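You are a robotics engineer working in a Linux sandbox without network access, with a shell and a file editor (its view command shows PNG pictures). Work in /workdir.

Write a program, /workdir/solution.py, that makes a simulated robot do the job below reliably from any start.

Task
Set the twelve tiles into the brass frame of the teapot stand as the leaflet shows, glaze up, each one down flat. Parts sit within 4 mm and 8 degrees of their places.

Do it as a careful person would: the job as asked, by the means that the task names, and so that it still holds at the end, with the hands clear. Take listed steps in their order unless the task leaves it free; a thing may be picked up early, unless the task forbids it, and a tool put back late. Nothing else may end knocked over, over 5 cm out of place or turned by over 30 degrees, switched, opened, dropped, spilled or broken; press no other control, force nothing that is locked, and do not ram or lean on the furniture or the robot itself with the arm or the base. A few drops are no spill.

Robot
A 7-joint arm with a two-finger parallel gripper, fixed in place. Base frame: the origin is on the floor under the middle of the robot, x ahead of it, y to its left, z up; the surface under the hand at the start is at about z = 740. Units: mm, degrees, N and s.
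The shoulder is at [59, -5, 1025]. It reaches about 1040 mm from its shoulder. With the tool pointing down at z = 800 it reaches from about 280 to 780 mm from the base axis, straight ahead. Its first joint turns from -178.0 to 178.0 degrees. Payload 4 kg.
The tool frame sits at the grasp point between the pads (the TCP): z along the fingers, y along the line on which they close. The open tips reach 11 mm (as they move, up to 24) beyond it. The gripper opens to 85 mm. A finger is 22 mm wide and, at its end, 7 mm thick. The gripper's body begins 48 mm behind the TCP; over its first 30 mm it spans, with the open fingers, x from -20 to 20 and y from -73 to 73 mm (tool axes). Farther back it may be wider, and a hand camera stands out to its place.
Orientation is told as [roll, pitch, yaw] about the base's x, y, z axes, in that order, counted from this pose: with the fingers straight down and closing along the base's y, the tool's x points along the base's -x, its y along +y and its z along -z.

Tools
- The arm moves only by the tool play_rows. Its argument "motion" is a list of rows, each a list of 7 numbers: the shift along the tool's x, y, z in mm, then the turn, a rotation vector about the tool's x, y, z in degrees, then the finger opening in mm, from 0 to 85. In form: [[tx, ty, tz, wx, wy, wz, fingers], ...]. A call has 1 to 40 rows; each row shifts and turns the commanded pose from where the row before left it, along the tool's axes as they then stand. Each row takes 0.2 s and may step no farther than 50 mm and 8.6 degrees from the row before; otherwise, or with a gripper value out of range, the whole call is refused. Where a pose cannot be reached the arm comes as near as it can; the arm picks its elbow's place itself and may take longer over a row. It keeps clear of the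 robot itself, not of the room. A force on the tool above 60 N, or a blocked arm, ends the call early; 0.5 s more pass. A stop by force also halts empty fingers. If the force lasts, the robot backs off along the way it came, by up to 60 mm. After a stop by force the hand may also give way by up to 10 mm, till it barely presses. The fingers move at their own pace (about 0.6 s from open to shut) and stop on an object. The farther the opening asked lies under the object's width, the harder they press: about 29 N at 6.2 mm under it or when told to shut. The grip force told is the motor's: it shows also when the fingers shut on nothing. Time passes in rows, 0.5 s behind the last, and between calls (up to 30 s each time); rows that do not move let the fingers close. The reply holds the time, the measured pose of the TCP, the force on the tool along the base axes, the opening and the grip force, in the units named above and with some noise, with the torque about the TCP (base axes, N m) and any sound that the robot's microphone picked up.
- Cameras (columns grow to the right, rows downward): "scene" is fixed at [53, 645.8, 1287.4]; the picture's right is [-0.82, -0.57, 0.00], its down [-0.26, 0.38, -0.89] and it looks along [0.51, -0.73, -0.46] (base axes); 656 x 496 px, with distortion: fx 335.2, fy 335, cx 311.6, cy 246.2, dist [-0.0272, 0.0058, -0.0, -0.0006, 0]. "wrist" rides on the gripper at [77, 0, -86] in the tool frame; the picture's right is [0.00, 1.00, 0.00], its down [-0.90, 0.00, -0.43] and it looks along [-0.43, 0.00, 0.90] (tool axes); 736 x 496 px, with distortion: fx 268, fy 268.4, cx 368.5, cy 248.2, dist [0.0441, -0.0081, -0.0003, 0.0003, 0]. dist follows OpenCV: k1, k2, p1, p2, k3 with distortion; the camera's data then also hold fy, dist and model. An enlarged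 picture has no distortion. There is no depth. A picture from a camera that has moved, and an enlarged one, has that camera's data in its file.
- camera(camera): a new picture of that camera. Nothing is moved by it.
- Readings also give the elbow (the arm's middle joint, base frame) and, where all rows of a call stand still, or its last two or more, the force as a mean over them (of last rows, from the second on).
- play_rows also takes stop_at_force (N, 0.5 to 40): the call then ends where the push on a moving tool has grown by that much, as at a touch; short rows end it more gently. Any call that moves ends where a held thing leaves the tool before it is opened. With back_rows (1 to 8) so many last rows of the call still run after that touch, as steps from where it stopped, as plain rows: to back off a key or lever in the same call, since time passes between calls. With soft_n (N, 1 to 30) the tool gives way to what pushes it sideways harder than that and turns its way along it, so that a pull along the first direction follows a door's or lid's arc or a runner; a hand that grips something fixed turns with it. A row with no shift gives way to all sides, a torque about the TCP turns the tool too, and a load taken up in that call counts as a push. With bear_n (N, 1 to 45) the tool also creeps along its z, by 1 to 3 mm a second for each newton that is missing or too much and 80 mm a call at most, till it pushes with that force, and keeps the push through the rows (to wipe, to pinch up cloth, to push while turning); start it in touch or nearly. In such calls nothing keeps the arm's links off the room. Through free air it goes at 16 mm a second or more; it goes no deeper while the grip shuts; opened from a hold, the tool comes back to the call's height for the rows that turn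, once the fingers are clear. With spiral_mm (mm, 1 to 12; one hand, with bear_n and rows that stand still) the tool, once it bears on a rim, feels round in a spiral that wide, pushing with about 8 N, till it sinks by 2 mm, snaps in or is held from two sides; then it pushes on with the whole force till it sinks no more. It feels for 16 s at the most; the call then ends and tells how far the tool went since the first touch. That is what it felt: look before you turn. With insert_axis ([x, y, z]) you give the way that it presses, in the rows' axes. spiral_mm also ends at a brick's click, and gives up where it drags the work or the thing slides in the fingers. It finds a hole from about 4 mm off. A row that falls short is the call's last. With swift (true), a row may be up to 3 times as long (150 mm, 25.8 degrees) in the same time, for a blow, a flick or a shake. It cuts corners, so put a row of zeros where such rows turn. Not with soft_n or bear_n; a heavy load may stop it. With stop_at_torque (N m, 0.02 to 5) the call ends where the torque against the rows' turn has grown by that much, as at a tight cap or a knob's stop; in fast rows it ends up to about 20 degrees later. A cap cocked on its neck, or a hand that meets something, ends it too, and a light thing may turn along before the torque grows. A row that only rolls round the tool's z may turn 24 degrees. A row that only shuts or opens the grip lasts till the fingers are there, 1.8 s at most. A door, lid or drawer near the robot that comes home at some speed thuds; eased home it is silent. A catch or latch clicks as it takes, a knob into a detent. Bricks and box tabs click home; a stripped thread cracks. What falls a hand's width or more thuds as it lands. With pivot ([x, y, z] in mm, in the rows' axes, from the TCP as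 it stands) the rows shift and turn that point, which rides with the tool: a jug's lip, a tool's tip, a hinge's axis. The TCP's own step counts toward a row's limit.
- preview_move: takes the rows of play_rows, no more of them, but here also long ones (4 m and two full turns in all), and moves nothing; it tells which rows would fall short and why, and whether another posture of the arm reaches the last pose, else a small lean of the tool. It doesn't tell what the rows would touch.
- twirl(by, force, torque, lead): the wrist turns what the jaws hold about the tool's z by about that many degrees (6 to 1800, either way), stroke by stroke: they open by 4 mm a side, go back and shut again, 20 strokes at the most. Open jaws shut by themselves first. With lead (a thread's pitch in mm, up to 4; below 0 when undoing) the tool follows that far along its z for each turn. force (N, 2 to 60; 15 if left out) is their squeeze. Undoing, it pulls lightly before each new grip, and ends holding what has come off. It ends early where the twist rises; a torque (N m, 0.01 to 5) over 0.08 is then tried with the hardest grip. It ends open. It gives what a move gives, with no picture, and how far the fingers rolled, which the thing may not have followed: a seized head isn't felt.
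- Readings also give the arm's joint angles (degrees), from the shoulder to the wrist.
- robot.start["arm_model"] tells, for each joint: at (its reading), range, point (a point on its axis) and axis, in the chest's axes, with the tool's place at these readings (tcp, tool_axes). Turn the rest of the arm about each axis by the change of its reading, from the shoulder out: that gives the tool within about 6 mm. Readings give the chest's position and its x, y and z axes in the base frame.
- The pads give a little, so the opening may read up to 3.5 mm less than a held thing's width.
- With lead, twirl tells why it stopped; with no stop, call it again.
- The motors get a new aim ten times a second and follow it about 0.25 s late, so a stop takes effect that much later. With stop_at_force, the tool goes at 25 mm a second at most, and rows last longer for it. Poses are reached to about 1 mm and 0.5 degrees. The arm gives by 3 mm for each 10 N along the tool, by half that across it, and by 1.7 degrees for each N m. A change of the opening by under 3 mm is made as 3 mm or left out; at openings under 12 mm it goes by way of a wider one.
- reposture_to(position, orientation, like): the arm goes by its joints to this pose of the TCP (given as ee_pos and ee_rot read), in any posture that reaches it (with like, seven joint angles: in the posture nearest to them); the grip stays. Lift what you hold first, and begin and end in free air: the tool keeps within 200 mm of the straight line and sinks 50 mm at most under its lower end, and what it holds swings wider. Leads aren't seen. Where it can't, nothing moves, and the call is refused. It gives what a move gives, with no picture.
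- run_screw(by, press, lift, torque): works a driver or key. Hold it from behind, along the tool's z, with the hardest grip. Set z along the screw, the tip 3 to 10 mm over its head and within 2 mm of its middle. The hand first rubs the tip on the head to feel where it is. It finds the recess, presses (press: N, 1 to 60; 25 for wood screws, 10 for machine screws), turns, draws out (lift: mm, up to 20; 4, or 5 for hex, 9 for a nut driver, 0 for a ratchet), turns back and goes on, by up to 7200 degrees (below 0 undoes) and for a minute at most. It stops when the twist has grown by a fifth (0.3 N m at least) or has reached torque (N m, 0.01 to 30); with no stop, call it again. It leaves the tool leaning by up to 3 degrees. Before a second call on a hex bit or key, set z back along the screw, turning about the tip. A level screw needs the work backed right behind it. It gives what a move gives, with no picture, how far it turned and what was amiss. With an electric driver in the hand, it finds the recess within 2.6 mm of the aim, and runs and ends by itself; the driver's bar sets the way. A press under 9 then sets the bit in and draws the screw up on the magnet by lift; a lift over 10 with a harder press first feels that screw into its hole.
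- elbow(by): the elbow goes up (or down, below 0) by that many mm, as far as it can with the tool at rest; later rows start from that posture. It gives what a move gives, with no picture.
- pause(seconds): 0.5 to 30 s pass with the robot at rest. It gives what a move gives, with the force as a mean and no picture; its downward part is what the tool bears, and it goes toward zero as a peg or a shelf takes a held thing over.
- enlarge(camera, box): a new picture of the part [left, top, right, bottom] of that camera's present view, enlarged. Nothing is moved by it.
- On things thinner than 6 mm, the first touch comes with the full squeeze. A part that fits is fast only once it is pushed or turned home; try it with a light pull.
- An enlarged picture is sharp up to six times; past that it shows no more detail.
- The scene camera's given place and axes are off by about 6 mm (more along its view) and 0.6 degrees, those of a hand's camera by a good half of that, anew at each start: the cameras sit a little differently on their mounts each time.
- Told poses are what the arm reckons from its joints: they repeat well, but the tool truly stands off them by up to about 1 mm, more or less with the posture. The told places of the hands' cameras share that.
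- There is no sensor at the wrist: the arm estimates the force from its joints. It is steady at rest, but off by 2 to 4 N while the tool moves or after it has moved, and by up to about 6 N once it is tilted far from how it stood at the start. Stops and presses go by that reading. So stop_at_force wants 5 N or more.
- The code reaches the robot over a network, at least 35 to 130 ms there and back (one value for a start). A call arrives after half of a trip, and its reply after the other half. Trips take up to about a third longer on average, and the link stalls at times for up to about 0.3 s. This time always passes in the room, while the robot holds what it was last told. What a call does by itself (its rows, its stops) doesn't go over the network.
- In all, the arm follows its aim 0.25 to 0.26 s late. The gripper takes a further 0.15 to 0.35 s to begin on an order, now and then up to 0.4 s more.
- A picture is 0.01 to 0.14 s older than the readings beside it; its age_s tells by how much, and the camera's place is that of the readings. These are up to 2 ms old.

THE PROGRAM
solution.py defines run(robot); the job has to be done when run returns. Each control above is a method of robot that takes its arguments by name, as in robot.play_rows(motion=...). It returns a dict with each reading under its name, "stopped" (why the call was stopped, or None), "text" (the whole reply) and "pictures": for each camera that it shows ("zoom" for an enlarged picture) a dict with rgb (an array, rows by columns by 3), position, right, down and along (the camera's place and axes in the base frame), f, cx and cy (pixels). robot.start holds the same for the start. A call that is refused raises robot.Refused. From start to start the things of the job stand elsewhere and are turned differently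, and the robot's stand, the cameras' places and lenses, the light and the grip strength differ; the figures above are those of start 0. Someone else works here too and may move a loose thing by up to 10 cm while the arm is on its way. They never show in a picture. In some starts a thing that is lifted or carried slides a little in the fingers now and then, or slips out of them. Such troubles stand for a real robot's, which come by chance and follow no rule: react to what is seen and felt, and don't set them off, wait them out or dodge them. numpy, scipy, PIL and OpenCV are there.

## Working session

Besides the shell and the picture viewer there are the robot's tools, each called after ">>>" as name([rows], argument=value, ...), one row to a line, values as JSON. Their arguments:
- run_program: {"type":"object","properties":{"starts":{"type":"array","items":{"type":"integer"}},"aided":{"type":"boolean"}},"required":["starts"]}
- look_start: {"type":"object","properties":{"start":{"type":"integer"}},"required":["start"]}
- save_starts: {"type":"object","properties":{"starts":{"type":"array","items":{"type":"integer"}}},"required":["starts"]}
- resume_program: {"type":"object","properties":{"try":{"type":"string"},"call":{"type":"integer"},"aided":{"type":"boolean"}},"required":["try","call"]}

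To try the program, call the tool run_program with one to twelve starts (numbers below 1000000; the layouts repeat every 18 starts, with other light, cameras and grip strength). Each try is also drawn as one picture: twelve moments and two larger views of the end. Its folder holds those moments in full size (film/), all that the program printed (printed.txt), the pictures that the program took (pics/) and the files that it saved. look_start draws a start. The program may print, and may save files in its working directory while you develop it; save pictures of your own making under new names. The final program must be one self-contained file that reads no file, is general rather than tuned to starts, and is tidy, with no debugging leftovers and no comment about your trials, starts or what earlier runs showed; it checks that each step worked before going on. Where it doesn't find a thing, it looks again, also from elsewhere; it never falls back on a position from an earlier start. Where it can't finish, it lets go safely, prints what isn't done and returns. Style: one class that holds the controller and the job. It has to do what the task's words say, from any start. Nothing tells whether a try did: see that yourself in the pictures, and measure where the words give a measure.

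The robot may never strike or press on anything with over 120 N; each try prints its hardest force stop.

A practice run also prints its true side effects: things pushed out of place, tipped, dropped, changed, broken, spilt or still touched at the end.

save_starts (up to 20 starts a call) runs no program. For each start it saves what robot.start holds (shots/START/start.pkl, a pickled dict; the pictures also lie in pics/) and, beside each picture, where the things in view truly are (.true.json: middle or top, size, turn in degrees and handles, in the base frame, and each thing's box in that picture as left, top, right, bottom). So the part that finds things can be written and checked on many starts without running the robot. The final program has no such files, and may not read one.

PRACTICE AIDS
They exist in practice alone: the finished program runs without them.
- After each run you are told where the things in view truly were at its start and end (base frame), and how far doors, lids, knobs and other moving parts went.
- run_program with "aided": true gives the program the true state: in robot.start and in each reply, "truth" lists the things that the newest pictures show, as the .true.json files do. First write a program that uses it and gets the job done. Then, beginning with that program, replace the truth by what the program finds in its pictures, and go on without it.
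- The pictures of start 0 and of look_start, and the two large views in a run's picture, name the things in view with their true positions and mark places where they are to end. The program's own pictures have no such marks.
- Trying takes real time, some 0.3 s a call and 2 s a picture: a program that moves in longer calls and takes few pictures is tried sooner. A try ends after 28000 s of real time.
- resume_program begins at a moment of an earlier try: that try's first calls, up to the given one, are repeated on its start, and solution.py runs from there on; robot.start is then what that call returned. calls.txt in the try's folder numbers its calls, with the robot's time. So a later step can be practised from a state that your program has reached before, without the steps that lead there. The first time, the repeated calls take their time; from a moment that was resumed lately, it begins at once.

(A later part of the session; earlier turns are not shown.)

View /workdir/runs/034_start158/film.png

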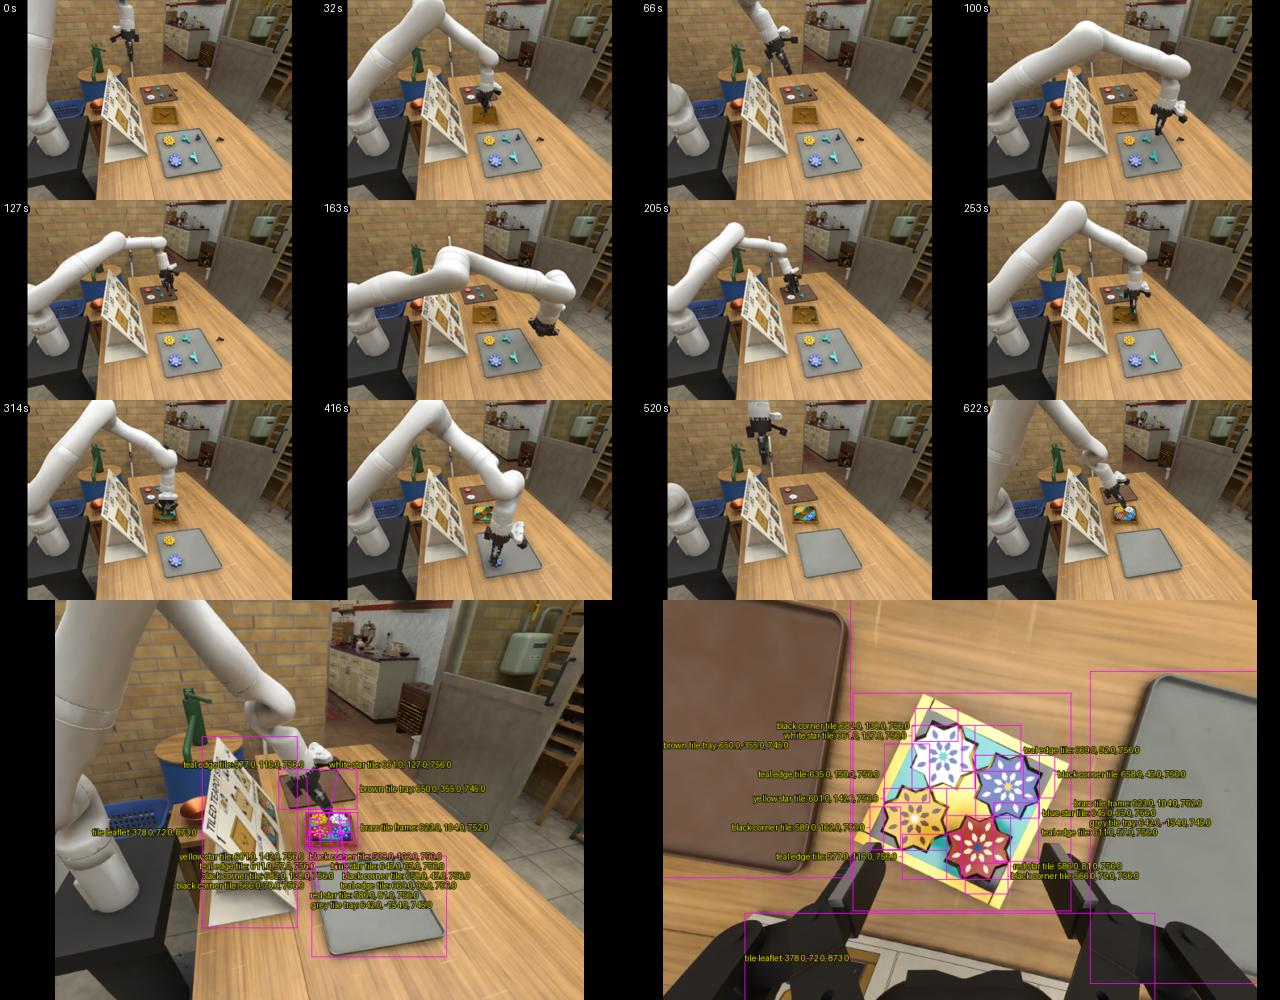

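```bash
cd /workdir && python3 - <<'EOF'
import ast, re, collections
src = open('solution.py').read(); tree = ast.parse(src)
words = collections.Counter(re.findall(r'[A-Za-z_]\w*', src))
names = [n.name for n in ast.walk(tree) if isinstance(n, (ast.FunctionDef, ast.ClassDef))]
names += [t.id for n in tree.body if isinstance(n, ast.Assign) for x in n.targets for t in ast.walk(x) if isinstance(t, ast.Name)]
names += [a.asname or a.name for n in tree.body if isinstance(n, (ast.Import, ast.ImportFrom)) for a in n.names]
print('unused:', [n for n in names if words[n] < 2])
print('classes:', [n.name for n in ast.walk(tree) if isinstance(n, ast.ClassDef)])
EOF
grep -n -i "print(\|trial\|debug\|todo\|earlier\|start [0-9]\|imread\|imwrite\|np.load\|np.save" solution.py; grep -n "#" solution.py | cut -c1-150; md5sum solution.py
```

```text
unused: ['__init__']
classes: ['TileSetter']
1562:                print(f"Looking again: {trouble}.")
1571:        print(f"Not set: {', '.join(empty)}." if empty else "All twelve tiles are set.")
23:# ---------------------------------------------------------------- geometry
144:# ------------------------------------------------------------------ shapes
232:TILE, GLAZE = 15.0, 10.5            # a tile's height, and how far the glaze runs down its sides
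233:FRAME, RIM = 24.0, 6.5              # the frame's height, and how far its rim lies under the cross
254:# The leaflet's steps in their order. Its reader looks along the frame's y axis. The border tiles
255:# go a little towards the rim, which leaves more room for the stars.
263:HEIGHT_ERROR = {"corner": 3.2, "edge": 2.2, "star": 1.5}        # how well one picture tells a height
265:CLAY = ("red", "yellow")            # what a tile's bare underside passes for
331:# ------------------------------------------------------------------ vision
408:# ----------------------------------------------------------------- fitting
499:    stiffness = np.diag(1 / np.r_[spread, 0.1] ** 2)        # the seventh unknown widens the outline
530:# ----------------------------------------------------------------- finding
649:# ------------------------------------------------------------ arm and hand
651:SHOULDER = np.array([60.0, 0, 0])   # as seen from the chest
653:REACH = 712.0                       # from the shoulder to the wrist, with the elbow still bent
657:RELEASE = 7.0                       # how much the fingers open to let a tile go
658:TIPPING = 40.0                      # how far they are open to push a standing tile over
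659:PUSH = 14.0                         # how far a tile is pushed that leaves no room for the fingers
660:HOVER = TILE + 16                   # how high over its seat a tile is carried
729:    if grip.holds == "tip":             # leaning pads reach deepest near their lower corner
766:# ----------------------------------------------------------------- the job
774:        self.aimed, self.opening = self.tool, OPEN          # what the arm and the fingers were last told
779:        self.held = self.hold = self.taken_from = None      # a tile, its pose in the tool and before
781:        self.handled = None                                 # the tile that the hand went for last
784:    # ---- the room
808:    # ---- reach and room to move
866:    # ---- moving
978:    # ---- looking
1158:    # ---- planning
1274:    # ---- handling
1390:        lag = step_of(inv(self.tool) @ end) * [1, 1, 0, 0, 0, 0]        # the arm gives under the drag
1412:    # ---- what to do next
fdf732f97b1e909202e49a7ed8b9d448  solution.py
```

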